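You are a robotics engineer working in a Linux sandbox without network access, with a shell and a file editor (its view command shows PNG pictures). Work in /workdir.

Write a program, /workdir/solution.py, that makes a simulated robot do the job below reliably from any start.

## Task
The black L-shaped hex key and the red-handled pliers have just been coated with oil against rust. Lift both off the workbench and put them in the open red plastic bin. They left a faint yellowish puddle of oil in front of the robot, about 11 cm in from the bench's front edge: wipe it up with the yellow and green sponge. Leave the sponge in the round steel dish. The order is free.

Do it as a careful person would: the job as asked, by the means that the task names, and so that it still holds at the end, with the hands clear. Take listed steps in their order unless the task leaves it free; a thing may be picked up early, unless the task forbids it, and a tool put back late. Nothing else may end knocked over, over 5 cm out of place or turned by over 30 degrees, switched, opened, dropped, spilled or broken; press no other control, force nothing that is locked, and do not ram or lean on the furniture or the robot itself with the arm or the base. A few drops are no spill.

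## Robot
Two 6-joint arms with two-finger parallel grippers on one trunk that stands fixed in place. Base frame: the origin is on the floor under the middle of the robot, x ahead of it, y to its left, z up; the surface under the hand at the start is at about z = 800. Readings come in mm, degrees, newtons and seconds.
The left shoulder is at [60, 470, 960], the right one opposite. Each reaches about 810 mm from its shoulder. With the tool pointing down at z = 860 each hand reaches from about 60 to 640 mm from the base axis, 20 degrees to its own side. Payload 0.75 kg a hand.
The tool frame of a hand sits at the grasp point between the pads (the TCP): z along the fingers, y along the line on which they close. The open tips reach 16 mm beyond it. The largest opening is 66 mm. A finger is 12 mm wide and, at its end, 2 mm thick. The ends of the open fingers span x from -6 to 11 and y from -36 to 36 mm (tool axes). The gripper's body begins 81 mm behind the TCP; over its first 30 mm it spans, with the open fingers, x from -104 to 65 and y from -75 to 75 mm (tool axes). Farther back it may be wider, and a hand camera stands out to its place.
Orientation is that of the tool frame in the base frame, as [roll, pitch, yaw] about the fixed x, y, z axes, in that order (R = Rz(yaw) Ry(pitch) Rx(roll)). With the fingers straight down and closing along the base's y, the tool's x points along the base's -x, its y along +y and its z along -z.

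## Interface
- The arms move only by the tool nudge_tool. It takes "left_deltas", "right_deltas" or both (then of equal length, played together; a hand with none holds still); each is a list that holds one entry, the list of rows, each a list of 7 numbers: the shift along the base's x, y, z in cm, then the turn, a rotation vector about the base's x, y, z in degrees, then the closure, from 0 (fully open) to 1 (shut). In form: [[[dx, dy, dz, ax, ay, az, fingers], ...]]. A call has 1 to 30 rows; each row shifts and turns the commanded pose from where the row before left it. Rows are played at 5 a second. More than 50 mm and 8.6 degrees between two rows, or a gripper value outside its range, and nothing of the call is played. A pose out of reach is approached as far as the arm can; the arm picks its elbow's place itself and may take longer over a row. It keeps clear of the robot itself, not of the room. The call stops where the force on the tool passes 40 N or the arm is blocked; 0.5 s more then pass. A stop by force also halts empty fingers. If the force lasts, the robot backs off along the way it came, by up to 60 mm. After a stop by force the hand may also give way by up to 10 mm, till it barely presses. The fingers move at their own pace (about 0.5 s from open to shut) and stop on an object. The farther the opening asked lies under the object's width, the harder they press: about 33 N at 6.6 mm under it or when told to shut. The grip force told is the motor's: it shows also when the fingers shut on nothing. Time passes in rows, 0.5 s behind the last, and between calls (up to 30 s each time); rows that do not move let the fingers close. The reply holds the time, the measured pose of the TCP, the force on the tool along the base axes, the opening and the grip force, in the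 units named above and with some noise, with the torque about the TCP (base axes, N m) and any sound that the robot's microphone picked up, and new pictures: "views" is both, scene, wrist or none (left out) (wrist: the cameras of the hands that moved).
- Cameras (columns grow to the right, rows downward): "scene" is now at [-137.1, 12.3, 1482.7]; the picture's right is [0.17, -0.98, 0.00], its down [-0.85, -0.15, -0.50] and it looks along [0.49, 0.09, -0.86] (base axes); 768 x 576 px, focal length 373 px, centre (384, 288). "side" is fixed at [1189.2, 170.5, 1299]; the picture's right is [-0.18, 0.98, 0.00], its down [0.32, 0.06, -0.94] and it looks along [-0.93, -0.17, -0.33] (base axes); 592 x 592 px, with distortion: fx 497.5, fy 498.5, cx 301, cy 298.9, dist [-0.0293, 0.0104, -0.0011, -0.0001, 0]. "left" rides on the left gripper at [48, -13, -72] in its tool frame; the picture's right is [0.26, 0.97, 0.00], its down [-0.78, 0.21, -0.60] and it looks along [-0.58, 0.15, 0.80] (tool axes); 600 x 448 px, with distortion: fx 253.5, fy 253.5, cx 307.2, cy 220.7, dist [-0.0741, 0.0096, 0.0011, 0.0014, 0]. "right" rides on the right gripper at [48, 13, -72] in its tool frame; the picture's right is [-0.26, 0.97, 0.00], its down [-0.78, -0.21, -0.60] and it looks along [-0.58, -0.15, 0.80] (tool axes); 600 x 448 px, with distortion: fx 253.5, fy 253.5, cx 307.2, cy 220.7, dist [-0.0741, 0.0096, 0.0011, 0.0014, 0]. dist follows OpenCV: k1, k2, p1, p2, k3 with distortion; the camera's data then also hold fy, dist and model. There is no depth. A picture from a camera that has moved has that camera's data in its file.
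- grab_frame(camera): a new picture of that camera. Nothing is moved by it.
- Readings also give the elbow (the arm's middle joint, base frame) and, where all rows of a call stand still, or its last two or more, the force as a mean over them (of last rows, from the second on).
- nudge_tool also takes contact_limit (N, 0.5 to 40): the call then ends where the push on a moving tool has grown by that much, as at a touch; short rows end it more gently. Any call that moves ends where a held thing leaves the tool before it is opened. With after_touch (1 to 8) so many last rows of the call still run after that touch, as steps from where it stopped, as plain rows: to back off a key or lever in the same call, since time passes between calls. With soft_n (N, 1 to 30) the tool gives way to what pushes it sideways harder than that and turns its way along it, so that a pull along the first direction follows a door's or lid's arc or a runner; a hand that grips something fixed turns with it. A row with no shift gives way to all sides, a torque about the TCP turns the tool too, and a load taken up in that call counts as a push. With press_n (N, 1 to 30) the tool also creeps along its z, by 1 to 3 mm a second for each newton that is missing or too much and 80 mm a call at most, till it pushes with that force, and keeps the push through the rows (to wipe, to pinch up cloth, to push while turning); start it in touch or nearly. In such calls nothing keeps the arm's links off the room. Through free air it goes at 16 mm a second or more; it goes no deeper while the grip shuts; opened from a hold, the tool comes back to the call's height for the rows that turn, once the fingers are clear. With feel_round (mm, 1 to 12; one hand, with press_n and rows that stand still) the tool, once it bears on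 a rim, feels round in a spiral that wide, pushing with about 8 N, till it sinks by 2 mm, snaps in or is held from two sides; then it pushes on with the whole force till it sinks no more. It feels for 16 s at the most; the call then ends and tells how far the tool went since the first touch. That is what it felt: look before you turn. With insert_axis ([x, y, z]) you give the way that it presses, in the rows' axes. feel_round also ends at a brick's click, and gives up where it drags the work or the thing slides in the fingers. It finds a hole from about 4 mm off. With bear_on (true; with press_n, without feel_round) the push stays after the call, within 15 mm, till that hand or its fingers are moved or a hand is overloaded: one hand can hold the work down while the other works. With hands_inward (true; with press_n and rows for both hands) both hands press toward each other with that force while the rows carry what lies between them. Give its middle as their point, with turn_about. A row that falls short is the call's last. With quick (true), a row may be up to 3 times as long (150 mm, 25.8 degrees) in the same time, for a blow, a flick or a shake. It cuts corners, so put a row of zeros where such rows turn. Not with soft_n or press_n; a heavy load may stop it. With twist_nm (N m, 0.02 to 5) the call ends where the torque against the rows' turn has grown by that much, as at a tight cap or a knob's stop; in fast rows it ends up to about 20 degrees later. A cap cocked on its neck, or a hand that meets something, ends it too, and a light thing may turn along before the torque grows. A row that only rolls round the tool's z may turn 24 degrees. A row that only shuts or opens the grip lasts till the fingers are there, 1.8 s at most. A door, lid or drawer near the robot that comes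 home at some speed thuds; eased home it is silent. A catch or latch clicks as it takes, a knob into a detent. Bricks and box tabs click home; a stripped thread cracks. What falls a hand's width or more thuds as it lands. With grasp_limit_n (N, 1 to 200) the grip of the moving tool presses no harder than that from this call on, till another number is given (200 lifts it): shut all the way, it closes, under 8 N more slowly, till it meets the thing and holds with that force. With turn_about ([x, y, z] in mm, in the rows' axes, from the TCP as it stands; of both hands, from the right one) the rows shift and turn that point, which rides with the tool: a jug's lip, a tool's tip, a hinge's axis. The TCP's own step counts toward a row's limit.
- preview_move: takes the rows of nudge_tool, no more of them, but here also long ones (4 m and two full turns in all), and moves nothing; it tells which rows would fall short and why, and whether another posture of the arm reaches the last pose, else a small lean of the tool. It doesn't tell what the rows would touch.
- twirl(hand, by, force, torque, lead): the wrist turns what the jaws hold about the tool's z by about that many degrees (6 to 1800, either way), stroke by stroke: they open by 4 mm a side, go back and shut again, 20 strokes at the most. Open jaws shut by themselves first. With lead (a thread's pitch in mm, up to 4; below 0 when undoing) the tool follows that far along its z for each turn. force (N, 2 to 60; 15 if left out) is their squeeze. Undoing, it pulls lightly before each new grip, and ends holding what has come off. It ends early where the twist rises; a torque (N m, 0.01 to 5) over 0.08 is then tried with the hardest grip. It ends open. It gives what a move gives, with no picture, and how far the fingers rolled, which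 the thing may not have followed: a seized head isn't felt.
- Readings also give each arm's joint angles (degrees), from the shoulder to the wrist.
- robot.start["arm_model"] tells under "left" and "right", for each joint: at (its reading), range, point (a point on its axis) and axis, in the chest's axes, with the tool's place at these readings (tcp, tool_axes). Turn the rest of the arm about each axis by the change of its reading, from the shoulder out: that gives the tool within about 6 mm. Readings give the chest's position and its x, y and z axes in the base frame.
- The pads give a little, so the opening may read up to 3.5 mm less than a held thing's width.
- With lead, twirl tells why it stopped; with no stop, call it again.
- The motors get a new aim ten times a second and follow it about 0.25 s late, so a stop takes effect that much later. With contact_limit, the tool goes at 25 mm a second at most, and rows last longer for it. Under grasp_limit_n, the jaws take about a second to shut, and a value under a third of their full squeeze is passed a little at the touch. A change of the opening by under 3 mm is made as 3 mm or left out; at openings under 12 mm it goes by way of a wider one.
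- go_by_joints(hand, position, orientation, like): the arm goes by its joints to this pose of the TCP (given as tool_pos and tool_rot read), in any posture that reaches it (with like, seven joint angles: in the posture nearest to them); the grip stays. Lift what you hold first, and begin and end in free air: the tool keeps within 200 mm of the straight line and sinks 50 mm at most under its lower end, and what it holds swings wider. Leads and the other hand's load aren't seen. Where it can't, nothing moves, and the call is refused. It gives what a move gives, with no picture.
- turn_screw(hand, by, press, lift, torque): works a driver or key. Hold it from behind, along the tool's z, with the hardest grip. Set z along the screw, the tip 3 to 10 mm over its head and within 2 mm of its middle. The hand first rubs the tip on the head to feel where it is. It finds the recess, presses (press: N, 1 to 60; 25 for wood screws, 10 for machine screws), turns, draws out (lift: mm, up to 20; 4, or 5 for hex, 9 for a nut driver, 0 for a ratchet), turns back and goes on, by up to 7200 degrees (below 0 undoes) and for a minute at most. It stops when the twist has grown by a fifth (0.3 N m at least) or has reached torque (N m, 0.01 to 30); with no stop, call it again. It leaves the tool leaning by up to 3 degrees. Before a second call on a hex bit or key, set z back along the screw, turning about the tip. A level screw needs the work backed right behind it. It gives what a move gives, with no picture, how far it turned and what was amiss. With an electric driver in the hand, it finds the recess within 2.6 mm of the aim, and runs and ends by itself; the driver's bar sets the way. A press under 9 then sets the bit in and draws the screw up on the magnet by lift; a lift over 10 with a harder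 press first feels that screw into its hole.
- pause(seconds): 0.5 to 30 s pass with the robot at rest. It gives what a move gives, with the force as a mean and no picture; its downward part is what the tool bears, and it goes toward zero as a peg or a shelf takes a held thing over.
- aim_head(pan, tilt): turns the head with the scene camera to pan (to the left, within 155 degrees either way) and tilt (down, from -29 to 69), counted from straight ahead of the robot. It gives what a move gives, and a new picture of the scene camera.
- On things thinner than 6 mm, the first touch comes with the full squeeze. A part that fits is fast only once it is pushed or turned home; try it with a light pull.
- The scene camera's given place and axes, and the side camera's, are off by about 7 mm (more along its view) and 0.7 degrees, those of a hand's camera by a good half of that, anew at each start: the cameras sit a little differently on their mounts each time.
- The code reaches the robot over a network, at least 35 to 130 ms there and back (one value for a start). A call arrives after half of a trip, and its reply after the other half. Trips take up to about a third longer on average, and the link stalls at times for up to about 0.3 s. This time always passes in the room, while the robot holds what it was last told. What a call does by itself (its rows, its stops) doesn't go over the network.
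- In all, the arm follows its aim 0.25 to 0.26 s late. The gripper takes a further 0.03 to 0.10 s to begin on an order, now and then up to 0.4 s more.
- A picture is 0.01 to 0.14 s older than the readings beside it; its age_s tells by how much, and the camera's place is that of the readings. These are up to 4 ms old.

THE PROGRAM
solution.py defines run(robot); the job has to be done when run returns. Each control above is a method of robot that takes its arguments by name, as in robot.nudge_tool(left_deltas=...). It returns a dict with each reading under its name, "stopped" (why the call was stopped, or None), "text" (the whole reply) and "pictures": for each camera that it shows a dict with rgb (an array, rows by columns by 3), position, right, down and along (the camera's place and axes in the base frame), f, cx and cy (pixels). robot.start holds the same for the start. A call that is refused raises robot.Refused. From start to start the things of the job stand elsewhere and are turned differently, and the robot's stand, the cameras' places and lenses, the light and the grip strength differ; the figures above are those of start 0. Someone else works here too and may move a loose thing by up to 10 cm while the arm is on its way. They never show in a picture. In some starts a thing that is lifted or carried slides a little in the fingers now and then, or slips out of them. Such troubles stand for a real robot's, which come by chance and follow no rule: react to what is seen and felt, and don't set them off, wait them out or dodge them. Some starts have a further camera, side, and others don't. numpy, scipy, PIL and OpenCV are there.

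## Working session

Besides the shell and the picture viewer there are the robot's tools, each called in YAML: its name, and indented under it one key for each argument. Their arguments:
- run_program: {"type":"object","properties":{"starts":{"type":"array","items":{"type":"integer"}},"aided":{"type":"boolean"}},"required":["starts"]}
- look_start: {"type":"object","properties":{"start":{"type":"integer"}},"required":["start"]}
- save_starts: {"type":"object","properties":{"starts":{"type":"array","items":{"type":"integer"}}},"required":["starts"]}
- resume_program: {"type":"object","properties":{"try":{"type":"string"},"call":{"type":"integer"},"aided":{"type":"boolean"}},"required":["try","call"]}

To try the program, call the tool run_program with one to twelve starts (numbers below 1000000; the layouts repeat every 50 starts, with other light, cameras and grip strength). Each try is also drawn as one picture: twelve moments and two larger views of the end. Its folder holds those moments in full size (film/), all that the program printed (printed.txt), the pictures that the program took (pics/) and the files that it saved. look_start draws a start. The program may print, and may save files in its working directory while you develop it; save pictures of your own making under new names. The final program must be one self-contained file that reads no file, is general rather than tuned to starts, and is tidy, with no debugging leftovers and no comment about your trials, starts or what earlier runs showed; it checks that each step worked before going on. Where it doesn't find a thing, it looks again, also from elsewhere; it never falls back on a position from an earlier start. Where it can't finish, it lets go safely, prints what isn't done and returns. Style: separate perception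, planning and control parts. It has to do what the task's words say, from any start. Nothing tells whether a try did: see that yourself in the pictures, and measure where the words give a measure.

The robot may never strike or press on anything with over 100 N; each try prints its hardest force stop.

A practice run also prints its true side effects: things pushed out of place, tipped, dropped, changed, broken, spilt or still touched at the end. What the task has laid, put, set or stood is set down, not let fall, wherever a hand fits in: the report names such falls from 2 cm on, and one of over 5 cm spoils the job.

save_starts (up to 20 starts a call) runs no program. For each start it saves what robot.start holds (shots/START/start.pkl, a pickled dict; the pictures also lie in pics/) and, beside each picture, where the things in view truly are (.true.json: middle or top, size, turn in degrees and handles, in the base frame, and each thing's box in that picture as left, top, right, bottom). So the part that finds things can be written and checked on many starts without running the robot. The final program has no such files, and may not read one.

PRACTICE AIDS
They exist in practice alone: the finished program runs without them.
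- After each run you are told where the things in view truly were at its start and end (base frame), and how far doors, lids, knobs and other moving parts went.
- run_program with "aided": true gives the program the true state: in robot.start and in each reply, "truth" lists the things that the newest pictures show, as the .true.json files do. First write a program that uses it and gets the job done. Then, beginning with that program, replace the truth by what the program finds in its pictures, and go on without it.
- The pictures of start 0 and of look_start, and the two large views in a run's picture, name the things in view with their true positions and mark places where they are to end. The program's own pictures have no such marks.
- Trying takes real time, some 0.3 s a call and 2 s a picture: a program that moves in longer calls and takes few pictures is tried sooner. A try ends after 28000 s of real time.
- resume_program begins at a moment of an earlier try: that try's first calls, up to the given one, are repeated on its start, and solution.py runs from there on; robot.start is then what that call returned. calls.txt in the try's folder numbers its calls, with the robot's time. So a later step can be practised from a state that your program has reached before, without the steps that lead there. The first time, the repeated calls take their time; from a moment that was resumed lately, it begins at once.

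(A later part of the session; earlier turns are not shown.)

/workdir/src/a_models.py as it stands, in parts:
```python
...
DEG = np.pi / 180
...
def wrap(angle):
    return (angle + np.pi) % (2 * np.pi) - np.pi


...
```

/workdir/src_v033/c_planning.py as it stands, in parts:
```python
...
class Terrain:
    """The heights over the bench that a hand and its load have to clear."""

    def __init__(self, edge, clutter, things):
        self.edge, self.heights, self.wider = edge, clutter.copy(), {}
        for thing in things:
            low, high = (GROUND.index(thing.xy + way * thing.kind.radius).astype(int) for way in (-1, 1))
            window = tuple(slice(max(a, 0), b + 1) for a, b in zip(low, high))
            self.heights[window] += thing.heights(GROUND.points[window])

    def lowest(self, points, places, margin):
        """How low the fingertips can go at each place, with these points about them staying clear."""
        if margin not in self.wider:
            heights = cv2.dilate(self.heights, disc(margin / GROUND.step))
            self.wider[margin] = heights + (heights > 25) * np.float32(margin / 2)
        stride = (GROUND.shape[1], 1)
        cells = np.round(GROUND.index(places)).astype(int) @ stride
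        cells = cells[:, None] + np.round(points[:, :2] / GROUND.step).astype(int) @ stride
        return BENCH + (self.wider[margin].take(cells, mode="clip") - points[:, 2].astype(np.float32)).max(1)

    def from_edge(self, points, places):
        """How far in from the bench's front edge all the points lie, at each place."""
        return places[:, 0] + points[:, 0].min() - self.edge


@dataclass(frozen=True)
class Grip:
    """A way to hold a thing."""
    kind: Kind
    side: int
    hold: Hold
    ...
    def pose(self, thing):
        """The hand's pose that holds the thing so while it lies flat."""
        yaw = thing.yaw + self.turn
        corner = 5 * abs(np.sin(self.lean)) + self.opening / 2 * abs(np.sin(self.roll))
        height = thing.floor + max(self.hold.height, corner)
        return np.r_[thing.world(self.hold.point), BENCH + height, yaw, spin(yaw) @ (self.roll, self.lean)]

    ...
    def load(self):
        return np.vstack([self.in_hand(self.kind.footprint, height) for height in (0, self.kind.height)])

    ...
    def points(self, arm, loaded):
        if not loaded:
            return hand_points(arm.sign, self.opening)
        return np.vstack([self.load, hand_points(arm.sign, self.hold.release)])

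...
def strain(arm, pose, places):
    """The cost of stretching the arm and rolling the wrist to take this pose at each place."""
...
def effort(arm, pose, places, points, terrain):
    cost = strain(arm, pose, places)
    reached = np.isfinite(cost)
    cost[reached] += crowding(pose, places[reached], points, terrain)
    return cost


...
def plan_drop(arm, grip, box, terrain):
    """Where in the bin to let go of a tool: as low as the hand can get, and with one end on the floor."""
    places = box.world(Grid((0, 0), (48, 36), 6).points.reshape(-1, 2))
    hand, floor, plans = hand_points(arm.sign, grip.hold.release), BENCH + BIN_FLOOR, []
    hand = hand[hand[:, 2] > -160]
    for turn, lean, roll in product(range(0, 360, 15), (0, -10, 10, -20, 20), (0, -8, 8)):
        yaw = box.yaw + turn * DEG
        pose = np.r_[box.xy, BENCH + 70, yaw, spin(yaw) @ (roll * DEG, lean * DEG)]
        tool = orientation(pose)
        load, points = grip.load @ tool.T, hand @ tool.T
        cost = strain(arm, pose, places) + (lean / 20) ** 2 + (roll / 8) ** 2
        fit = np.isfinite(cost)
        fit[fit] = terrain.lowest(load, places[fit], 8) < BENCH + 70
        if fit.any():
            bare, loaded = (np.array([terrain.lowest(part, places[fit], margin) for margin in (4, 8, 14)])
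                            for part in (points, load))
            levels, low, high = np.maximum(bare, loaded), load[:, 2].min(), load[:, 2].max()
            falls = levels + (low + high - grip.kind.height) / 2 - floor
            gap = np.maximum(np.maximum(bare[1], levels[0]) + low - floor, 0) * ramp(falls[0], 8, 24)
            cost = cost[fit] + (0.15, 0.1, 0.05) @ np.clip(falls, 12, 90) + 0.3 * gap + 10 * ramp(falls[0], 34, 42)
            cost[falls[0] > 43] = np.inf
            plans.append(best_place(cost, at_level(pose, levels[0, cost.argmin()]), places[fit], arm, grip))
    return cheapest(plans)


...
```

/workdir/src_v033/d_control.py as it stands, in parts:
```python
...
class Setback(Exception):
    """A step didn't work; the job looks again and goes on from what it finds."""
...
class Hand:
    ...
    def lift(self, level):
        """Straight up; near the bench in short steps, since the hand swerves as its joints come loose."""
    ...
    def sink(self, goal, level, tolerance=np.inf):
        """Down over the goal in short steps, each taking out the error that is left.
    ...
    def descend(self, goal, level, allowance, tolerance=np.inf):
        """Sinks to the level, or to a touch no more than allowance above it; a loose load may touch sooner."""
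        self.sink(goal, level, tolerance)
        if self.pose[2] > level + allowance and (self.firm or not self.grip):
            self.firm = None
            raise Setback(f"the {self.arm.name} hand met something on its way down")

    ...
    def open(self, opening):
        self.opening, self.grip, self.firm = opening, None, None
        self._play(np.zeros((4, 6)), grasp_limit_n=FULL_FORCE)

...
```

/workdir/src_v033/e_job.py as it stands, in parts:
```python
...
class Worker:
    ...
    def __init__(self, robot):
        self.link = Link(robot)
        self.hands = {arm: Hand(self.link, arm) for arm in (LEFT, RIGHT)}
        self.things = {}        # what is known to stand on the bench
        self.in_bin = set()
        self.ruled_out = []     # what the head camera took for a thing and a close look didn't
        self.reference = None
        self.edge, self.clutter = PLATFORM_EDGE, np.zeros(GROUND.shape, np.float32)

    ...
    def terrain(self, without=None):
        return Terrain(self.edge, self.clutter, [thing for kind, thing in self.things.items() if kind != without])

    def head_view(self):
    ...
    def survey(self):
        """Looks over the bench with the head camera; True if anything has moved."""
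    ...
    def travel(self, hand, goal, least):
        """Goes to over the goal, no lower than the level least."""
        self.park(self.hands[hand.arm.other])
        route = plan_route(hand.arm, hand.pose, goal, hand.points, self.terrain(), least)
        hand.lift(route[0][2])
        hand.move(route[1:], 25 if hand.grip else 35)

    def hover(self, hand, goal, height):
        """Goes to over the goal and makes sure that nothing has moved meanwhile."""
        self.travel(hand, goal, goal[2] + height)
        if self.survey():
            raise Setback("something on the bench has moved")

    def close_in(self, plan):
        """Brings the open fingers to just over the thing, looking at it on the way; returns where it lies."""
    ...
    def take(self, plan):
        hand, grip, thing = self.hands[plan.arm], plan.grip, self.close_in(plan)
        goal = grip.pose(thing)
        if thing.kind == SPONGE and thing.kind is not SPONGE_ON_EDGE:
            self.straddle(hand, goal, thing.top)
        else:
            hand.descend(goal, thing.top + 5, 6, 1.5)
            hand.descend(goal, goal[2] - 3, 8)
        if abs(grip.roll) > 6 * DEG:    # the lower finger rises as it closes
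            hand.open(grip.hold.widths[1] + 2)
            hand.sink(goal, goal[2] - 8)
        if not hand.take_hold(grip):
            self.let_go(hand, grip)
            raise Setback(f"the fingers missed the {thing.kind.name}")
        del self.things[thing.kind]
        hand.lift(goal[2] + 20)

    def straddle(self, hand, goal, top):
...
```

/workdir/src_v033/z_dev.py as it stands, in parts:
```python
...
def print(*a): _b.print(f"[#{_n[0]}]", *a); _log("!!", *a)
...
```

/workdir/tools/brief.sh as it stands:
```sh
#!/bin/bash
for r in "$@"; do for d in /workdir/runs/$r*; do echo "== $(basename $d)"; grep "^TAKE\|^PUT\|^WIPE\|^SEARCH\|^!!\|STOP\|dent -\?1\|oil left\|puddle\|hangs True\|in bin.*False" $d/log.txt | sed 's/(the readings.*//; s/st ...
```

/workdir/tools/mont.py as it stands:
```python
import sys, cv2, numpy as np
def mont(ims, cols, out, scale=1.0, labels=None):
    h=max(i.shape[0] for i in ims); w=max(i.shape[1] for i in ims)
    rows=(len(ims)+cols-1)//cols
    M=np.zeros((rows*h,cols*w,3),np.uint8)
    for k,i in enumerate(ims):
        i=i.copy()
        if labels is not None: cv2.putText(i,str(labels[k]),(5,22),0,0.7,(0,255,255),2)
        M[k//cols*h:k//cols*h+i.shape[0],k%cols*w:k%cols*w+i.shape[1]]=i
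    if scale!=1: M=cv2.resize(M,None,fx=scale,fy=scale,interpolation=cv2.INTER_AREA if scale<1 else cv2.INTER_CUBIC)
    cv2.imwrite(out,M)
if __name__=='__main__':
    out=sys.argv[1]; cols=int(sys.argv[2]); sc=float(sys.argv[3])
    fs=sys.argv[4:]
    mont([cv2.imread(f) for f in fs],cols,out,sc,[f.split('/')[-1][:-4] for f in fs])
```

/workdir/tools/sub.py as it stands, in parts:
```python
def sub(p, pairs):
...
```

```bash
cd /workdir && ls runs/035_start203/pics | wc -l; ls runs/035_start203/pics | head -8 | tr '\n' ' '; cat tools/hp.py; cat tools/rv.py; grep -n "look right" runs/035_start203/log.txt | head -12 | cut -c1-150
```

```text
624
000_left.json 000_left.png 000_right.json 000_right.png 000_scene.json 000_scene.png 000_side.json 000_side.png """hp.py run n1 n2 ...: montage of the hand pictures taken at my call numbers (or a grep word)"""
import sys,re,glob,cv2
sys.path.insert(0,'/workdir/tools')
from mont import mont
def table(run):
    L=open(f'/workdir/runs/{run}/log.txt').read()
    calls=[int(n) for n in re.findall(r"#(\d+) t\d+ \w+ 1 rows [^\n]*'views'",L)]
    files=[f for f in sorted(glob.glob(f'/workdir/runs/{run}/pics/*.png')) if re.search('left|right',f.split('/')[-1])]
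    return dict(zip(calls,files[len(files)-len(calls):])),L
if __name__=='__main__':
    ims=[];labs=[]
    for spec in sys.argv[1:]:
        run,*what=spec.split(':'); t,L=table(run)
        for w in what:
            for n in ([int(w)] if w.isdigit() else [int(x) for x in re.findall(w+r"[^\n]*#(\d+)",L)]):
                ims.append(cv2.imread(t[n])); labs.append(f"{run[-7:]} {n}")
    cols=4 if len(ims)>6 else 3
    mont(ims,cols,'/workdir/view/m.png',0.75 if len(ims)>6 else 1,labs)
import json,cv2,numpy as np
def pic(run,name):
    j=json.load(open(f'/workdir/runs/{run}/pics/{name}.json')); j['rgb']=cv2.imread(f'/workdir/runs/{run}/pics/{name}.png')[...,::-1].copy(); return j
1767:  look right ok=True shift [18.1  8.6  4.6] twist [-0.9 -1.8  0.2] pose [ 478.1 -115.9  901.8] [-0.1 -1.3 -1.9] offs [array([ 0.3,  1.7, -2.2])]
1774:  look right ok=True shift [18.4  9.   2.4] twist [-1.  -1.7  0.5] pose [ 461.  -122.9  858.9] [-0.5 -0.2  0.2] offs [array([ 0.2,  1.9, -2.3])]
1789:  look right ok=True shift [17.6  8.9  2.6] twist [-0.8 -1.6  0.9] pose [ 463.5 -119.7  834.2] [-0.4  0.7 -0.5] offs [array([ 0.2,  2. , -2.3])]
1836:  look right ok=True shift [14.9  8.9 10.1] twist [-0.6 -2.3  0.7] pose [ 331.  -115.2  981. ] [-74.9  -4.   -2.6] offs [array([ 0.2,  2. , -2.3]
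1996:  look right ok=False shift [14.9  8.9 10.1] twist [-0.6 -2.3  0.7] pose [ 351.8 -115.6  899.1] [100.   15.4   3.4] offs [array([ 0. ,  1.5, -2.6
2009:  look right ok=False shift [14.9  8.9 10.1] twist [-0.6 -2.3  0.7] pose [ 356.6 -108.   859.4] [100.3  15.6   2.9] offs [array([ 0.2,  1.5, -2.3
2020:  look right ok=False shift [14.9  8.9 10.1] twist [-0.6 -2.3  0.7] pose [ 358.3 -107.8  832.2] [100.8  15.7   2.7] offs [array([ 0.2,  1.5, -2.3
2059:  look right ok=False shift [14.9  8.9 10.1] twist [-0.6 -2.3  0.7] pose [ 359.8 -102.7  913.3] [101.2  16.2   2.3] offs [array([ 0.2,  1.5, -2.3
2076:  look right ok=False shift [14.9  8.9 10.1] twist [-0.6 -2.3  0.7] pose [ 358.4 -106.8  860.7] [101.3  15.7   2.8] offs [array([ 0.2,  1.5, -2.3
2087:  look right ok=False shift [14.9  8.9 10.1] twist [-0.6 -2.3  0.7] pose [ 358.1 -106.2  832.4] [101.5  15.9   3. ] offs [array([ 0.2,  1.5, -2.3
2124:  look right ok=False shift [14.9  8.9 10.1] twist [-0.6 -2.3  0.7] pose [ 361.  -103.4  911.1] [101.2  16.4   2.5] offs [array([ 0.2,  1.5, -2.3
2141:  look right ok=False shift [14.9  8.9 10.1] twist [-0.6 -2.3  0.7] pose [ 358.1 -106.5  859.3] [101.3  16.    3.4] offs [array([ 0.2,  1.5, -2.3
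```

```bash
cd /workdir && python3 tools/hp.py 035_start203:8:19:24:878:884:889
```

```text
(no output)
```

View /workdir/view/m.png

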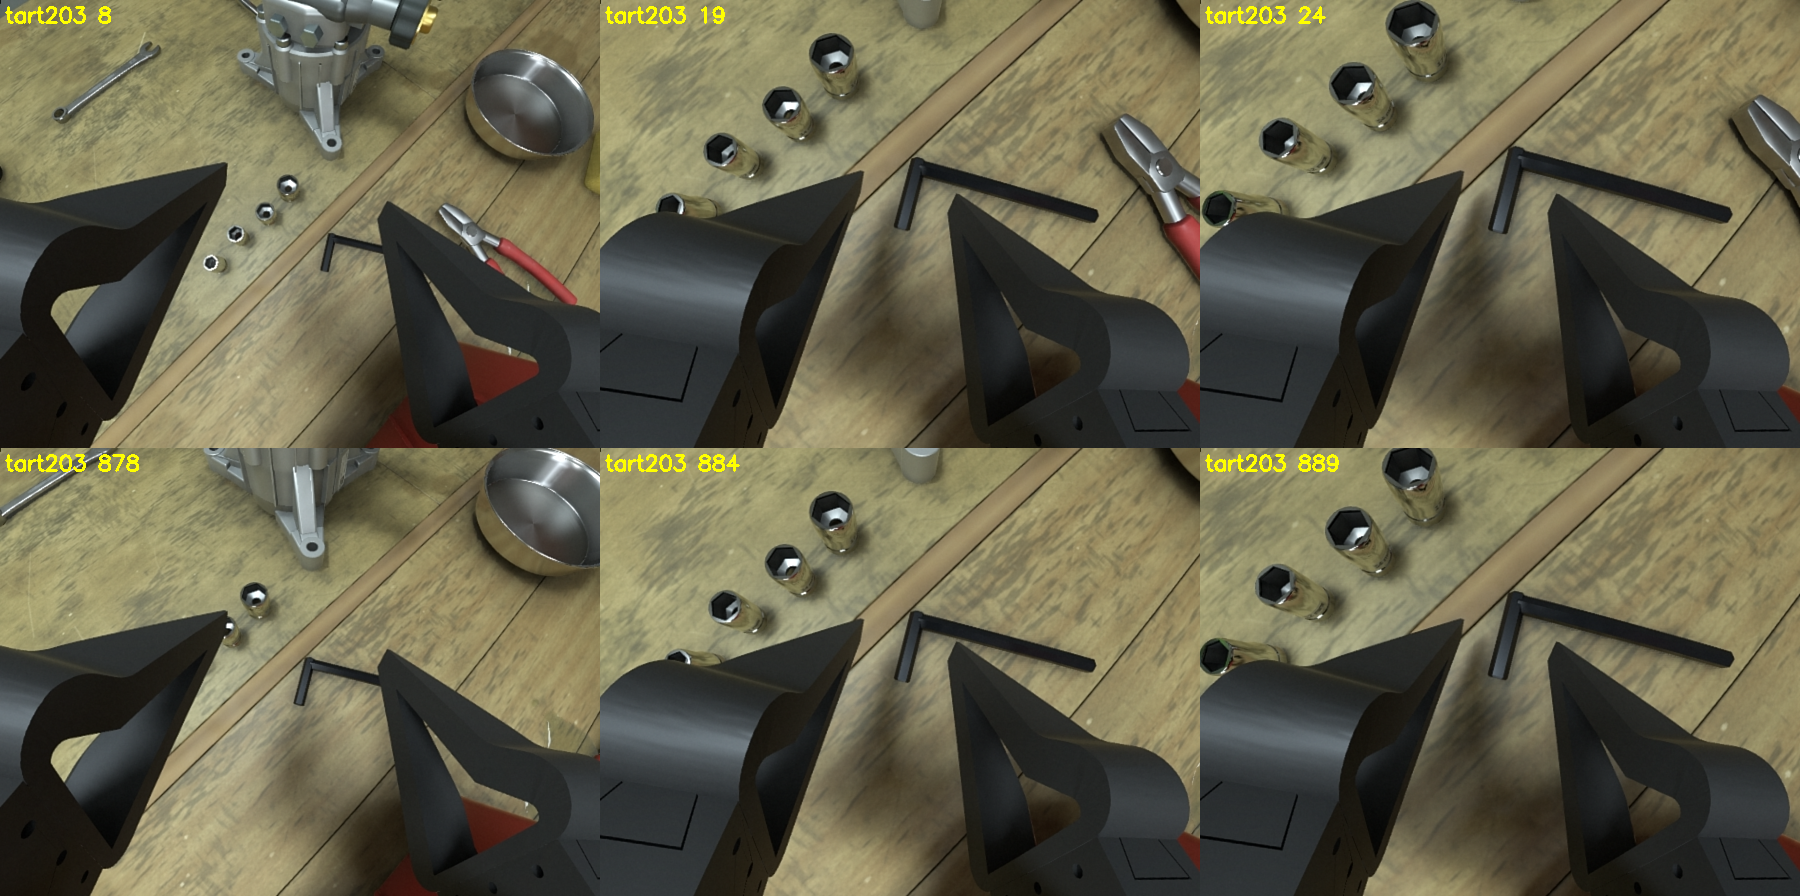

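```bash
cd /workdir && python3 - <<'E'
import sys; sys.path.insert(0,'tools')
from sub import sub
sub('src/c_planning.py',[
('''    """The heights over the bench that a hand and its load have to clear."""

    def __init__(self, edge, clutter, things):
        self.edge, self.heights, self.wider = edge, clutter.copy(), {}
''','''    """The heights over the bench that a hand and its load have to clear, and the poses tried so far."""

    def __init__(self, edge, clutter, things, tried=()):
        self.edge, self.heights, self.wider = edge, clutter.copy(), {}
        self.tried = np.reshape(tried, (-1, 6))
'''),
('''        return places[:, 0] + points[:, 0].min() - self.edge
''','''        return places[:, 0] + points[:, 0].min() - self.edge

    def staleness(self, pose, places):
        """The cost, at each place, of a pose like one that has been tried again and again."""
        apart = np.linalg.norm(places[:, None] - self.tried[:, :2], axis=-1) / 25
        askew = np.linalg.norm(wrap(pose[3:] - self.tried[:, 3:]), axis=-1) / (20 * DEG)
        return 4 * np.maximum(np.exp(-apart ** 2 - askew ** 2).sum(1) - 2, 0)
'''),
('''    cost = strain(arm, pose, places)
    reached =''','''    cost = strain(arm, pose, places) + terrain.staleness(pose, places)
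    reached ='''),
('''        cost = strain(arm, pose, places) + (lean / 20) ** 2 + (roll / 8) ** 2
''','''        cost = strain(arm, pose, places) + terrain.staleness(pose, places) + (lean / 20) ** 2 + (roll / 8) ** 2
'''),
])
sub('src/e_job.py',[
('''        self.reference = None
''','''        self.tried = []         # the poses that the hands have gone for
        self.reference = None
'''),
('''        return Terrain(self.edge, self.clutter, [thing for kind, thing in self.things.items() if kind != without])
''','''        things = [thing for kind, thing in self.things.items() if kind != without]
        return Terrain(self.edge, self.clutter, things, self.tried)
'''),
('''        self.travel(hand, goal, goal[2] + height)
        if self.survey():
            raise Setback("something on the bench has moved")
''','''        self.travel(hand, goal, goal[2] + height)
        if self.survey():
            raise Setback("something on the bench has moved")
        self.tried.append(goal)
'''),
('''            hand.descend(goal, goal[2] - 3, 8)
        if abs(grip.roll) > 6 * DEG:    # the lower finger rises as it closes
            hand.open(grip.hold.widths[1] + 2)
            hand.sink(goal, goal[2] - 8)
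''','''            hand.descend(goal, goal[2] - 10, 22)    # the bench is felt for: heights from pictures are less sure
        if abs(grip.roll) > 6 * DEG:                # the lower finger rises as it closes
            hand.open(grip.hold.widths[1] + 2)
            hand.sink(goal, hand.pose[2] - 8)
'''),
('''        hand.lift(goal[2] + 20)
''','''        hand.lift(hand.pose[2] + 20)
'''),
])
E
./build.sh z_dev
```

```text
(no output)
```

run_program:
  starts: [203,122,126,127]

```text
start 203: the program ran to its end; ended at 472 s after 350 calls; force stops 2, the hardest at 40 N; side effects: pliers was let fall 2 cm into its place; picture: runs/036_start203/film.png
truly, at the start (base frame, mm): hex key middle [547.0, -36.0, 805.0], turned 121.0 degrees; parts bin middle [372.0, 80.0, 862.0], turned 1.0 degrees; pliers middle [451.0, -138.0, 808.0], turned 0.0 degrees; sponge middle [400.0, -342.0, 816.0]; steel parts dish middle [540.0, -300.0, 821.0], turned -90.0 degrees; right washer wheel middle [686.0, 386.0, 953.0], turned to 0.0 degrees (shut 0.0, open 360.0)
truly, at the end (base frame, mm): hex key middle [375.0, 125.0, 809.0], turned 11.0 degrees; parts bin middle [372.0, 84.0, 862.0], turned -1.0 degrees; pliers middle [375.0, 109.0, 820.0], turned -92.0 degrees; sponge middle [538.0, -293.0, 830.0]; steel parts dish middle [540.0, -300.0, 821.0], turned -90.0 degrees
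truly, parts that move: right washer wheel turns from 0 (shut) to 360 (open) degrees: 0 at the start, 0 to 0 on the way, 0 at the end; new pump inlet nut turns from 0 (shut) to 360 (open) degrees: -0 at the start, -0 to -0 on the way, -0 at the end; new pump soap barb slides from 0 (shut) to 0 (open) mm: 0 at the start, 0 to 0 on the way, 0 at the end
[#350] Done.

start 122: the program ran to its end; ended at 717 s after 513 calls; force stops 4, the hardest at 40 N; side effects: none; picture: runs/036_start122/film.png
truly, at the start (base frame, mm): hex key middle [479.0, -14.0, 805.0], turned -176.0 degrees; parts bin middle [315.0, 304.0, 862.0], turned -1.0 degrees; pliers middle [399.0, -66.0, 808.0], turned -83.0 degrees; sponge middle [269.0, -243.0, 816.0]; steel parts dish middle [552.0, -313.0, 821.0], turned 89.0 degrees; new pump inlet nut middle [611.0, -107.0, 937.0], turned to -0.0 degrees (shut 0.0, open 360.0)
truly, at the end (base frame, mm): hex key middle [341.0, 342.0, 809.0], turned -16.0 degrees; parts bin middle [315.0, 304.0, 862.0], turned -1.0 degrees; pliers middle [305.0, 329.0, 816.0], turned -90.0 degrees; sponge middle [559.0, -317.0, 830.0]; steel parts dish middle [552.0, -313.0, 821.0], turned 89.0 degrees; right washer wheel middle [636.0, 436.0, 953.0], turned to 0.0 degrees (shut 0.0, open 360.0)
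truly, parts that move: new pump inlet nut turns from 0 (shut) to 360 (open) degrees: -0 at the start, -0 to -0 on the way, -0 at the end; right washer wheel turns from 0 (shut) to 360 (open) degrees: 0 at the start, 0 to 0 on the way, 0 at the end; new pump soap barb slides from 0 (shut) to 0 (open) mm: 0 at the start, 0 to 0 on the way, 0 at the end
[#85] Looking again: a close look showed the pliers elsewhere.
[#91] Looking again: something on the bench has moved.
[#248] Looking again: a finger landed on the sponge.
[#299] Looking again: the sponge slid in the fingers.
[#513] Done.

start 126: the program ran to its end; ended at 464 s after 350 calls; force stops 0; side effects: hex key was let fall 3 cm into its place; pliers was let fall 2 cm into its place; picture: runs/036_start126/film.png
truly, at the start (base frame, mm): hex key middle [568.0, 15.0, 805.0], turned -1.0 degrees; parts bin middle [349.0, 279.0, 862.0], turned -172.0 degrees; pliers middle [451.0, -88.0, 808.0], turned 0.0 degrees; sponge middle [352.0, -205.0, 816.0]; steel parts dish middle [499.0, -341.0, 821.0], turned -174.0 degrees; new pump inlet nut middle [661.0, -107.0, 937.0], turned to -0.0 degrees (shut 0.0, open 360.0)
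truly, at the end (base frame, mm): hex key middle [333.0, 267.0, 809.0], turned 172.0 degrees; parts bin middle [348.0, 280.0, 862.0], turned -172.0 degrees; pliers middle [352.0, 279.0, 821.0], turned 99.0 degrees; sponge middle [503.0, -351.0, 830.0]; steel parts dish middle [499.0, -341.0, 821.0], turned -174.0 degrees
truly, parts that move: new pump inlet nut turns from 0 (shut) to 360 (open) degrees: -0 at the start, -0 to -0 on the way, -0 at the end; right washer wheel turns from 0 (shut) to 360 (open) degrees: 0 at the start, 0 to 0 on the way, 0 at the end; new pump soap barb slides from 0 (shut) to 0 (open) mm: 0 at the start, 0 to 0 on the way, 0 at the end
[#350] Done.

start 127: the program ran to its end; ended at 554 s after 422 calls; force stops 2, the hardest at 40 N; side effects: none; picture: runs/036_start127/film.png
truly, at the start (base frame, mm): hex key middle [533.0, 1.0, 805.0], turned 4.0 degrees; parts bin middle [355.0, 202.0, 862.0], turned -6.0 degrees; pliers middle [401.0, -88.0, 808.0], turned 0.0 degrees; sponge middle [295.0, -200.0, 816.0]; steel parts dish middle [490.0, -250.0, 821.0], turned -90.0 degrees; new pump inlet nut middle [611.0, -107.0, 937.0], turned to -0.0 degrees (shut 0.0, open 360.0); socket middle [615.0, 58.0, 813.0], turned -75.0 degrees
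truly, at the end (base frame, mm): hex key middle [357.0, 207.0, 809.0], turned -94.0 degrees; parts bin middle [355.0, 202.0, 862.0], turned -5.0 degrees; pliers middle [349.0, 210.0, 820.0], turned -96.0 degrees; sponge middle [496.0, -258.0, 830.0]; steel parts dish middle [490.0, -251.0, 821.0], turned -90.0 degrees; right washer wheel middle [635.0, 437.0, 953.0], turned to 0.0 degrees (shut 0.0, open 360.0)
truly, parts that move: new pump inlet nut turns from 0 (shut) to 360 (open) degrees: -0 at the start, -0 to -0 on the way, -0 at the end; right washer wheel turns from 0 (shut) to 360 (open) degrees: 0 at the start, 0 to 0 on the way, 0 at the end; new pump soap barb slides from 0 (shut) to 0 (open) mm: 0 at the start, 0 to 0 on the way, 0 at the end
[#422] Done.
```

```bash
cd /workdir; python3 tools/t_touch.py 36; W=150 tools/brief.sh 036_start203 036_start122 036_start127; grep RELEASE runs/036_start126/log.txt
```

```text
36_122 lh +4.1 (34,4) rp +3.8 (28,-1) lp +2.8 (28,0) reg fail 5/41
36_126 lh +1.5 (5,-8) rp +0.1 (6,-7) lp +1.6 (3,-7) reg fail 1/24
36_127 lh -0.5 (3,0) rp +0.9 (5,-7) lp -0.9 (5,-4) reg fail 3/27
36_203 lh +5.9 (21,9) rp +4.3 (18,9) lp +4.5? (13,9) reg fail 3/24
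== 036_start203
TAKE left hex key at (0, 22) turn 270 lean 40 roll -8 open 38 cost 31.2 [612.5   4.6 805.9] [480.  -30.6 -26.9]
PUT left hex key cost 3.6 [397.7  86.4 825.3] [375.   0.   0.]
TAKE right pliers at (-27, 0) turn 0 lean 0 roll 0 open 66 cost 28.9 [ 462.8 -122.5  800. ] [-0.7  0.   0. ]
PUT right pliers cost 28.1 [ 333.  -113.9  800. ] [285.   0.   0.]
TAKE left pliers at (-27, 0) turn 0 lean -24 roll 0 open 66 cost 18.2 [ 333.4 -113.2  802. ] [-74.8 -23.2  -6.3]
PUT left pliers cost 12.9 [391.7 116.4 846.1] [270.   0.   0.]
  puddle [ 395.4 -105.2] area 5568 strength 0.058
TAKE right sponge at (0, 0) turn 180 lean -16 roll 0 open 66 cost 6.9 [ 412.1 -337.8  809. ] [282.2 -15.6  -3.4]
WIPE right cost 5.6 [355.  -90.7 809. ] [435.   15.5  -4.1] [[[355.0, -91.0], [470.0, -121.0]], [[324.0, -113.0], [462.0, -150.0]]]
    #282 t384 right 3 rows [26.6 21.6  0. ] {'press_n': 2, 'insert_axis': [0, 0, -1]} -> w 40.7 g 6.9 F [4.2, 4.0, 2.4] STOP  3 (right hand): the forc
    #295 t405 right 3 rows [28.8 21.9 -0. ] {'press_n': 2, 'insert_axis': [0, 0, -1]} -> w 40.3 g 8.0 F [10.9, 12.3, 1.0] STOP  3 (right hand): the fo
PUT right sponge cost 0.5 [ 556.5 -297.4  823. ] [375.    4.1 -15.5]
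  oil left 0 mm2; film max 0.011 mean -0.002 of 0.058
!! Done.
== 036_start122
TAKE left hex key at (0, 22) turn 270 lean 24 roll 0 open 38 cost 11.5 [500.6  35.3 802. ] [545.    2.1 -23.9]
PUT left hex key cost 3.6 [350.8 290.7 816.4] [345.5   0.    0. ]
TAKE left pliers at (-27, 0) turn 0 lean -32 roll 0 open 66 cost 15.2 [438.2 -59.5 802.6] [281.5 -31.4  -6.4]
!! Looking again: a close look showed the pliers elsewhere.
TAKE left pliers at (-27, 0) turn 0 lean -32 roll 0 open 66 cost 15.7 [437.4 -67.  802.6] [279.9 -31.5  -5.5]
!! Looking again: something on the bench has moved.
TAKE right pliers at (10, 0) turn 0 lean 0 roll 0 open 66 cost 27.9 [ 457.9 -126.5  800. ] [350.2   0.    0. ]
PUT right pliers cost 18.9 [365.  -28.7 800. ] [300.   0.   0.]
TAKE left pliers at (-27, 0) turn 0 lean -16 roll 0 open 66 cost 11.4 [345.6   4.8 801.4] [-59.8 -13.8  -8. ]
PUT left pliers cost 10.7 [338.5 332.6 834. ] [270.5   0.    0. ]
  puddle [435.8  -8.4] area 8068 strength 0.096
TAKE right sponge at (0, 0) turn 0 lean -24 roll 0 open 66 cost 3.0 [ 297.4 -252.9  809. ] [84.2 23.9 -2.4]
  dent 1 #240
!! Looking again: a finger landed on the sponge.
TAKE right sponge at (0, 0) turn 0 lean -24 roll 0 open 66 cost 3.0 [ 297.  -255.3  809. ] [84.4 23.9 -2.4]
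WIPE right cost 0.8 [478.  -72.2 809. ] [ 45.  17. -17.] [[[478.0, -72.0], [373.0, 33.0]], [[501.0, -49.0], [396.0, 56.0]], [[455.0, -95.0], [350.0, 1
!! Looking again: the sponge slid in the fingers.
PUT right sponge cost 0.0 [460. -60. 809.] [ 45.  17. -17.]
TAKE right sponge at (0, 0) turn 0 lean -24 roll 0 open 66 cost 3.0 [459.9 -60.3 809. ] [ 45.1  17.  -16.9]
WIPE right cost 0.8 [478.  -72.2 809. ] [ 45.  17. -17.] [[[478.0, -72.0], [373.0, 33.0]], [[501.0, -49.0], [396.0, 56.0]], [[455.0, -95.0], [350.0, 1
    #402 t555 right 7 rows [69.1 68.6  0. ] {'press_n': 2, 'insert_axis': [0, 0, -1]} -> w 39.6 g 7.4 F [10.1, 9.4, 1.5] STOP  4 (right hand): the for
    #404 t558 right 6 rows [47.3 63.7  0. ] {'press_n': 2, 'insert_axis': [0, 0, -1]} -> w 39.8 g 7.6 F [15.2, 17.0, 2.0] STOP  6 (right hand): the fo
    #427 t601 right 7 rows [64.1 74.6  0. ] {'press_n': 2, 'insert_axis': [0, 0, -1]} -> w 38.9 g 7.7 F [12.5, 11.4, 1.8] STOP  3 (right hand): the fo
    #450 t643 right 7 rows [62.2 78.1 -0. ] {'press_n': 2, 'insert_axis': [0, 0, -1]} -> w 36.7 g 9.0 F [12.4, 11.7, 1.2] STOP  3 (right hand): the fo
PUT right sponge cost 0.5 [ 588.5 -322.3  823. ] [ 15.    6.2 -23.2]
  oil left 0 mm2; film max 0.007 mean -0.002 of 0.096
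!! Done.
== 036_start127
TAKE left hex key at (42, 0) turn 0 lean 40 roll 0 open 38 cost 16.2 [520.4 -11.3 803.2] [ 93.8 -39.9  -2.7]
PUT left hex key cost 8.5 [358.9 220.5 829.8] [354.1   1.    9.9]
TAKE right pliers at (-27, 0) turn 0 lean 0 roll 0 open 66 cost 18.8 [395.9 -79.9 800. ] [-0.5  0.   0. ]
PUT right pliers cost 18.8 [326.5 -16.6 800. ] [300.   0.   0.]
TAKE left pliers at (-27, 0) turn 0 lean -16 roll 0 open 66 cost 11.9 [326.8 -16.4 801.4] [-60.1 -13.9  -8. ]
PUT left pliers cost 10.6 [363.6 207.9 834. ] [264.1   0.    0. ]
  puddle [334.5 -60.2] area 6160 strength 0.116
TAKE right sponge at (0, 0) turn 180 lean -16 roll 0 open 66 cost 1.3 [ 299.1 -199.4  809. ] [148.3   8.4  13.6]
WIPE right cost 0.0 [274.9 -22.5 809. ] [420.   13.9  -8. ] [[[275.0, -22.0], [406.0, -98.0]], [[265.0, -55.0], [390.0, -127.0]], [[291.0, 6.0], [423.
    #292 t400 right 5 rows [19.1 62.7  0. ] {'press_n': 2, 'insert_axis': [0, 0, -1]} -> w 38.4 g 8.1 F [5.1, 14.1, 2.0] STOP  5 (right hand): the for
    #310 t430 right 5 rows [28.6 61.4  0. ] {'press_n': 2, 'insert_axis': [0, 0, -1]} -> w 36.0 g 8.2 F [4.7, 13.0, 2.1] STOP  3 (right hand): the for
PUT right sponge cost 0.5 [ 489.9 -250.3  823. ] [390.    8.  -13.9]
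  hangs True #351 z 889 area 11640
  hangs True #372 z 889 area 19452
  hangs True #393 z 888 area 19024
  oil left 0 mm2; film max 0.007 mean -0.002 of 0.116
!! Done.
  RELEASE hex key z 844.0 load low 809 high 854
  RELEASE pliers z 802.6 load low 802 high 819
  RELEASE pliers z 835.6 load low 814 high 877
  RELEASE sponge from z 820.4
```

```bash
cd /workdir && ls shots | tr '\n' ' '; ls shots/0 shots/0/pics; cat tools/t_find.py | head -40; python3 -c "
import json;print(json.load(open('shots/0/pics/'+[f for f in __import__('os').listdir('shots/0/pics') if 'scene' in f and 'true' in f][0])))" | cut -c1-900; sed -n 260,466p src/b_perception.py
```

```text
0 1 10 11 12 13 14 15 16 17 18 19 2 20 21 22 23 24 25 26 27 28 29 3 4 5 6 7 8 9 shots/0:
pics
start.pkl

shots/0/pics:
000_left.json
000_left.png
000_left.true.json
000_right.json
000_right.png
000_right.true.json
000_scene.json
000_scene.png
000_scene.true.json
000_side.json
000_side.png
000_side.true.json
import sys,time
sys.path.insert(0,'tools')
from geo import load
exec(open('src/a_models.py').read()+open('src/b_perception.py').read())
np.set_printoptions(precision=1,suppress=True,linewidth=200)
print(len(hand_points(1,66)))
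def robot_parts(d,h):
    R=Rotation.from_euler('xyz',d[h+'_tool_rot'],degrees=True).as_matrix(); p=np.array(d[h+'_tool_pos']); s=1 if h=='left' else -1
    cube=corners(*[(-35,35)]*3); el=np.array(d[h+'_elbow'])
    return [q@R.T+p for q in finger_parts(66)+body_parts(s)]+[np.vstack([cube+el,cube+e]) for e in (p-WRIST*R[:,2],np.array([60,470*s,960]))]
for s in range(30):
    d,T=load(s); t=time.time(); v=View(d['pictures']['scene']); v.hide(robot_parts(d,'left')+robot_parts(d,'right'),6)
    out=f'{s:2d}'
    c=T['sponge']['corners']; e=np.diff(np.array(c)[:3,:2],axis=0); e=e[np.argmax(np.linalg.norm(e,axis=1))]
    for k,n,loc,yaw in ((BIN,'parts bin',(0,0),T['parts bin']['yaw']-90),(KEY,'hex key',(53,16.5),T['hex key']['yaw']+90),(PLIERS,'pliers',(-17,-7),T['pliers']['yaw']),(SPONGE,'sponge',(0,0),np.degrees(np.arctan2(e[1],e[0]))),(DISH,'steel parts dish',(0,0),0)):
        f=find(v,k); sym=360 if k in(BIN,KEY,PLIERS) else 180
        out+=f" |{k.name[:3]} {f.world(loc)-T[n]['centre'][:2]} {0 if k is DISH else (np.degrees(f.yaw)-yaw+sym/2)%sym-sym/2:.0f} {'' if f.side>0 else 'M'} {f.match:.2f} {f.visible:.1f}"
    print(out,round(time.time()-t,1))
{'time_s': 0.0, 'things': [{'name': 'hex key', 'centre': [459.0, 33.0, 805.0], 'size': [41.0, 114.0, 9.0], 'yaw': -124.0, 'tilt': 0, 'foot_top_z': [800.0, 809.0], 'box': [399, 197, 433, 233]}, {'name': 'parts bin', 'centre': [370.0, 309.0, 862.0], 'size': [150.0, 235.0, 125.0], 'yaw': 174.0, 'tilt': 0, 'foot_top_z': [800.0, 925.0], 'handles': [[383.0, 423.0, 865.0]], 'box': [216, 155, 354, 264]}, {'name': 'pliers', 'centre': [401.0, -88.0, 808.0], 'size': [173.0, 40.0, 16.0], 'yaw': 0.0, 'tilt': 1, 'foot_top_z': [798.0, 817.0], 'handles': [[361.0, -80.0, 807.0]], 'box': [464, 209, 479, 275]}, {'name': 'sponge', 'centre': [264.0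, -176.0, 816.0], 'corners': [[316.0, -161.0, 803.0], [231.0, -134.0, 803.0], [212.0, -191.0, 803.0], [297.0, -218.0, 829.0]], 'top_z': 832.0, 'box': [488, 271, 536, 325]}, {'name': 'steel parts dish', 'centre': [490.0, -250.0, 821.0], 'size': [150.0, 146.0, 42.0],


def find_flat(view, kind, middle, half, floor):
    """The best fit of a flat mark anywhere in an area."""
    grid = Grid(middle, np.add(half, 40), 3.0)
    image, _ = evidence(view, kind.mark, grid, floor)
    points, weights = template(kind.mark, kind.radius)
    size = 2 * int((kind.radius + kind.mark.rim + 10) / grid.step) + 1
    peaks = []
    for yaw, side, spread in product(np.arange(0, kind.symmetry, 5 * DEG) if kind.symmetry else [0.0],
                                     (1, -1) if kind.handed else (1,),
                                     np.linspace(0, PLIERS_SPREAD, 4 if kind.hinged else 1)):
        shape, kernel = Thing(kind, 0, 0, yaw, side, floor, spread), np.zeros((size, size), np.float32)
        np.add.at(kernel, tuple(np.round(shape.world(points) / grid.step).astype(int).T + size // 2), weights)
        score = cv2.filter2D(image, -1, kernel, borderType=cv2.BORDER_CONSTANT)
        best = np.unravel_index(score.argmax(), score.shape)
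        x, y = grid.xy(best)
        peaks.append((score[best], replace(shape, x=x, y=y)))
    rivals = []
    for _, thing in sorted(peaks, key=lambda peak: -peak[0]):
        if len(rivals) < 3 and all(thing.shift_from(other) > 40 for other in rivals):
            rivals.append(thing)
    return max((refine_flat(view, thing) for thing in rivals), key=lambda t: t.match * t.visible)


def refine_solid(view, thing, doubt=80.0, size=200):
    """The best fit of a thing's coloured silhouette within about doubt of where it is thought to lie."""
    colours = [colour for colour, _ in thing.kind.blocks]
    pixels = view.project(np.vstack(thing.solids()))
    zoom = size / (1.5 * np.ptp(pixels, axis=0).max() + 1)
    origin = (pixels.min(0) + pixels.max(0) - size / zoom) / 2
    to_window = np.array([[zoom, 0, -zoom * origin[0]], [0, zoom, -zoom * origin[1]]])
    clear = cv2.warpAffine(view.clear, to_window, (size, size))
    has = {colour: masked_blur(cv2.warpAffine(view.colours[colour], to_window, (size, size)), clear, size / 120) * clear
           for colour in set(colours)}

    def placed(pose):
        return replace(thing, x=pose[0], y=pose[1], yaw=pose[2])

    def fit(pose):
        """Agreeing less disagreeing pixels, those in view, and all of the silhouette."""
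        parts, drawn = placed(pose).solids(), np.zeros((size, size), np.uint8)
        outward = parts[-1].mean(0) - parts[0].mean(0)
        face = max(parts[0] @ outward)
        for i in range(len(parts))[::1 if view.position @ outward > face else -1]:
            outline = cv2.convexHull(np.round((view.project(parts[i]) - origin) * zoom * 16).astype(np.int32))
            cv2.fillConvexPoly(drawn, outline, 1 + colours.index(colours[i]), shift=4)
        agreeing, in_view = sum(has[c][drawn == 1 + colours.index(c)].sum() for c in has), clear[drawn > 0].sum()
        return 2 * agreeing - in_view, in_view, np.count_nonzero(drawn)

    pose = (thing.x, thing.y, thing.yaw)
    area = fit(pose)[2] + 1
    for step in (doubt / 12, 2.0):
        pose = climb(lambda p: fit(p)[0] / area - (placed(p).shift_from(thing) / doubt) ** 2 / 2,
                     pose, (step, step, step / thing.kind.radius), 0.15)
    balance, in_view, area = fit(pose)
    return replace(placed(pose), match=balance / max(in_view, sum(has.values()).sum(), 1), visible=in_view / (area + 1))


def find_solid(view, kind, middle, half, floor):
    """The best fit of a silhouette, in any posture, to the largest patches of its colours."""
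    grid = Grid(middle, half, 4.0)
    coloured = sum(view.colours[colour] for colour in dict(kind.blocks)) * view.clear
    patches = cv2.morphologyEx((view.from_above(coloured, grid, floor + kind.height / 2) > 0.5).astype(np.uint8),
                               cv2.MORPH_OPEN, disc(kind.radius / 30))
    _, _, stats, middles = cv2.connectedComponentsWithStats(patches)
    places = grid.xy(middles[1 + np.argsort(-stats[1:, cv2.CC_STAT_AREA])[:2], ::-1])
    fits = [refine_solid(view, Thing(posture, *place, yaw, floor=floor), 240, 80) for place, posture, yaw in
            product(places, SPONGE_POSTURES if kind == SPONGE else [kind], np.arange(0, 2 * np.pi, 45 * DEG))
            if yaw < posture.symmetry or kind is BIN]
    best = sorted(fits, key=lambda t: -t.match * t.visible)[:3]
    return max((refine_solid(view, thing) for thing in best), key=lambda t: t.match * t.visible, default=None)


def refine(view, thing):
    return (refine_solid if thing.kind.blocks else refine_flat)(view, thing)


def find(view, kind, middle=ZONE_MIDDLE, half=ZONE_HALF, floor=0.0):
    """The thing in an area, or None if nothing there is enough like it."""
    thing = (find_solid if kind.blocks else find_flat)(view, kind, middle, half, floor)
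    return thing if thing and thing.match * np.sqrt(thing.visible) > kind.least_match else None


def track(view, known, middle=ZONE_MIDDLE, half=ZONE_HALF):
    """A known thing as this view shows it; known if its place isn't in view, None if it is gone."""
    near, other = refine(view, known), find(view, known.kind, middle, half, known.floor)
    hidden = near.visible < 0.2
    if other and other.shift_from(near) > 5 and (hidden or other.match > near.match + 0.1):
        return other
    return known if hidden else near if near.match > 0.7 * known.kind.least_match else None


def follow_up(view, kind, known):
    """Where the thing is by the head camera: known as long as the view doesn't contradict it."""
    seen = track(view, known) if known else find(view, kind)
    return known if known and seen and seen.shift_from(known) < 12 else seen


def shows_in_bin(view, kind, box):
    """Whether this view, from above, shows the tool lying in the bin."""
    seen = find(view, PLIERS_ON_RED if kind is PLIERS else kind, box.xy, 90, BIN_FLOOR + 2)
    return bool(seen) and box.distance(seen.world((45, 0))) < -8


def broad_patches(colour):
    """Where a colour shows, less the thin patches that reflections make."""
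    return cv2.morphologyEx((blur(colour, 2) > 0.5).astype(np.uint8), cv2.MORPH_OPEN, disc(25))


def denting_finger(view, pose):
    """The side, along the tool's y, of a finger that has landed on the sponge and dents it; 0 for none."""
    face = max((broad_patches(view.colours[colour]) for colour in ("green", "yellow")), key=np.sum)
    outlines, _ = cv2.findContours(face, cv2.RETR_EXTERNAL, cv2.CHAIN_APPROX_NONE)
    depths = {0: 5.5}    # pixels
    for outline, side in product(sorted(outlines, key=cv2.contourArea)[-1:], (-1, 1)):
        tip = view.project(pose[:3] + orientation(pose) @ (0, side * MAX_OPENING / 2, -8))
        near = np.linalg.norm(outline[:, 0] - tip, axis=1) < 65
        if near.any() and not near.all():
            hull = cv2.convexHull(outline[~near])
            depths[side] = max(cv2.pointPolygonTest(hull, point, True) for point in outline[near, 0].astype(float))
    return max(depths, key=depths.get)


def sponge_hangs(view, pose, floor):
    """Whether the sponge looks larger than it can while it lies on the floor under the hand."""
    patches = broad_patches(view.colours["green"] + view.colours["yellow"])
    return view.from_above(patches, Grid(pose, 110, 1.0), floor + SPONGE.height).sum() > 8500


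# ---- the oil -------------------------------------------------------------------------

OIL = Grid((430, 0), (230, 400), 2.0)
OIL_INSET = 110.0    # about how far in from the bench's front edge the puddle is said to be
FAINTEST_OIL = 0.024


def widened(mask, by):
    return cv2.dilate(mask.astype(np.uint8), disc(by / OIL.step)) > 0


def oil_film(views, things):
    """How much yellower than the rest of its plank the bare bench is."""
    red, blue, light = np.moveaxis(np.mean([view.from_above(view.tones, OIL, 0) for view in views], axis=0), -1, 0)
    bare = np.min([view.from_above(view.colours["wood"] * view.clear, OIL, 0) for view in views], axis=0) > 0.99
    for thing in things:
        bare &= thing.distance(OIL.points) > thing.kind.height / 6
    bare = cv2.erode(bare.astype(np.uint8), disc(1)) > 0
    bare &= masked_blur(light, bare, 3) > masked_blur(light, bare, 40) - 0.3    # not in shadow
    bare &= masked_blur(red, bare, 3) < masked_blur(red, bare, 40) + 0.025     # nor lit by something red
    blue, film = masked_blur(blue, bare, 1.2), np.zeros(OIL.shape)
    for _ in range(3):
        film = masked_blur(blue, bare & (film < 0.015), (2, 25)) - blue
    return cv2.morphologyEx(film * bare, cv2.MORPH_OPEN, disc(2))


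def find_puddle(film, expected, sources):
    """The strongest patch of film, by preference where the things lay that dripped, and how strong it is."""
    likely = 0.5 * ramp(np.linalg.norm(OIL.points - expected, axis=-1), 350, 180)
    for thing in sources:
        likely = np.maximum(likely, ramp(thing.distance(OIL.points), 120, 20))
    peak = np.unravel_index((blur(film, 8) * likely).argmax(), OIL.shape)
    distance = np.linalg.norm(OIL.points - OIL.xy(peak), axis=-1)
    strength = np.percentile(film[distance < 20], 75)
    oily = ((film > 0.4 * strength) & (distance < 70)) | (distance < 20)
    _, labels = cv2.connectedComponents(widened(oily, 6).astype(np.uint8))
    return labels == labels[peak], strength


def oil_left(film, puddle, strength):
    """Where film still shows in and round the puddle; specks don't count."""
    oily = (film > max(0.35 * strength, FAINTEST_OIL)) & widened(puddle, 15)
    return cv2.morphologyEx(oily.astype(np.uint8), cv2.MORPH_OPEN, disc(2)) > 0


# ---- the bench and what else stands on it --------------------------------------------

GROUND = Grid((450, 0), (500, 900), 2.0)
OVERHANG = 44.0


def front_edge(view):
    """The x of the bench's front edge, where its top gives way to something darker."""
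    grid = Grid((300, 0), (140, 300), 2.0)
    light = view.from_above(view.tones[..., 2], grid, 0)
    profile = np.ma.median(np.ma.array(light, mask=view.from_above(view.clear, grid, 0) < 0.99), axis=1).filled(0)
    dark = np.convolve(profile < np.median(profile[-40:]) - 0.25, np.ones(5), "valid") == 5
    return grid.xy((np.flatnonzero(dark).max(initial=0) + 4, 0))[0]


def map_clutter(view, edge):
    """The most that can stand on the bench, from all that isn't wood. What is tall may overhang."""
    coarse = Grid(GROUND.xy(np.array(GROUND.shape) // 2), (500, 900), 4.0)
    x, y = np.moveaxis(coarse.points, -1, 0)
    light = view.tones[..., 2]
    large = cv2.morphologyEx(view.clear * (1 - view.colours["wood"]) * (light < 0.3), cv2.MORPH_OPEN, disc(2))
    small = (cv2.morphologyEx(light, cv2.MORPH_BLACKHAT, disc(8)) > 0.4) * cv2.erode(view.clear, disc(7))
    small = cv2.dilate(cv2.morphologyEx(small, cv2.MORPH_OPEN, np.ones((3, 3), np.uint8)), disc(3))
    other = cv2.morphologyEx(np.maximum(large, small), cv2.MORPH_CLOSE, disc(8))
    standing = (x > edge + 25) & ((np.abs(y) < ZONE_HALF[1]) | (x > ZONE_MIDDLE[0]))
    heights = np.zeros(coarse.shape, np.float32)
    for height in range(0, 300, 10):
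        standing &= view.from_above(other, coarse, height) > 0.5
        heights += 10 * standing
    heights = np.maximum(heights, cv2.dilate(heights * (heights > 100), disc(OVERHANG / coarse.step)))
    heights = np.maximum(heights, PLATFORM_HEIGHT * (x < PLATFORM_EDGE)).astype(np.float32)
    return cv2.resize(heights, GROUND.shape[::-1], interpolation=cv2.INTER_NEAREST)
```

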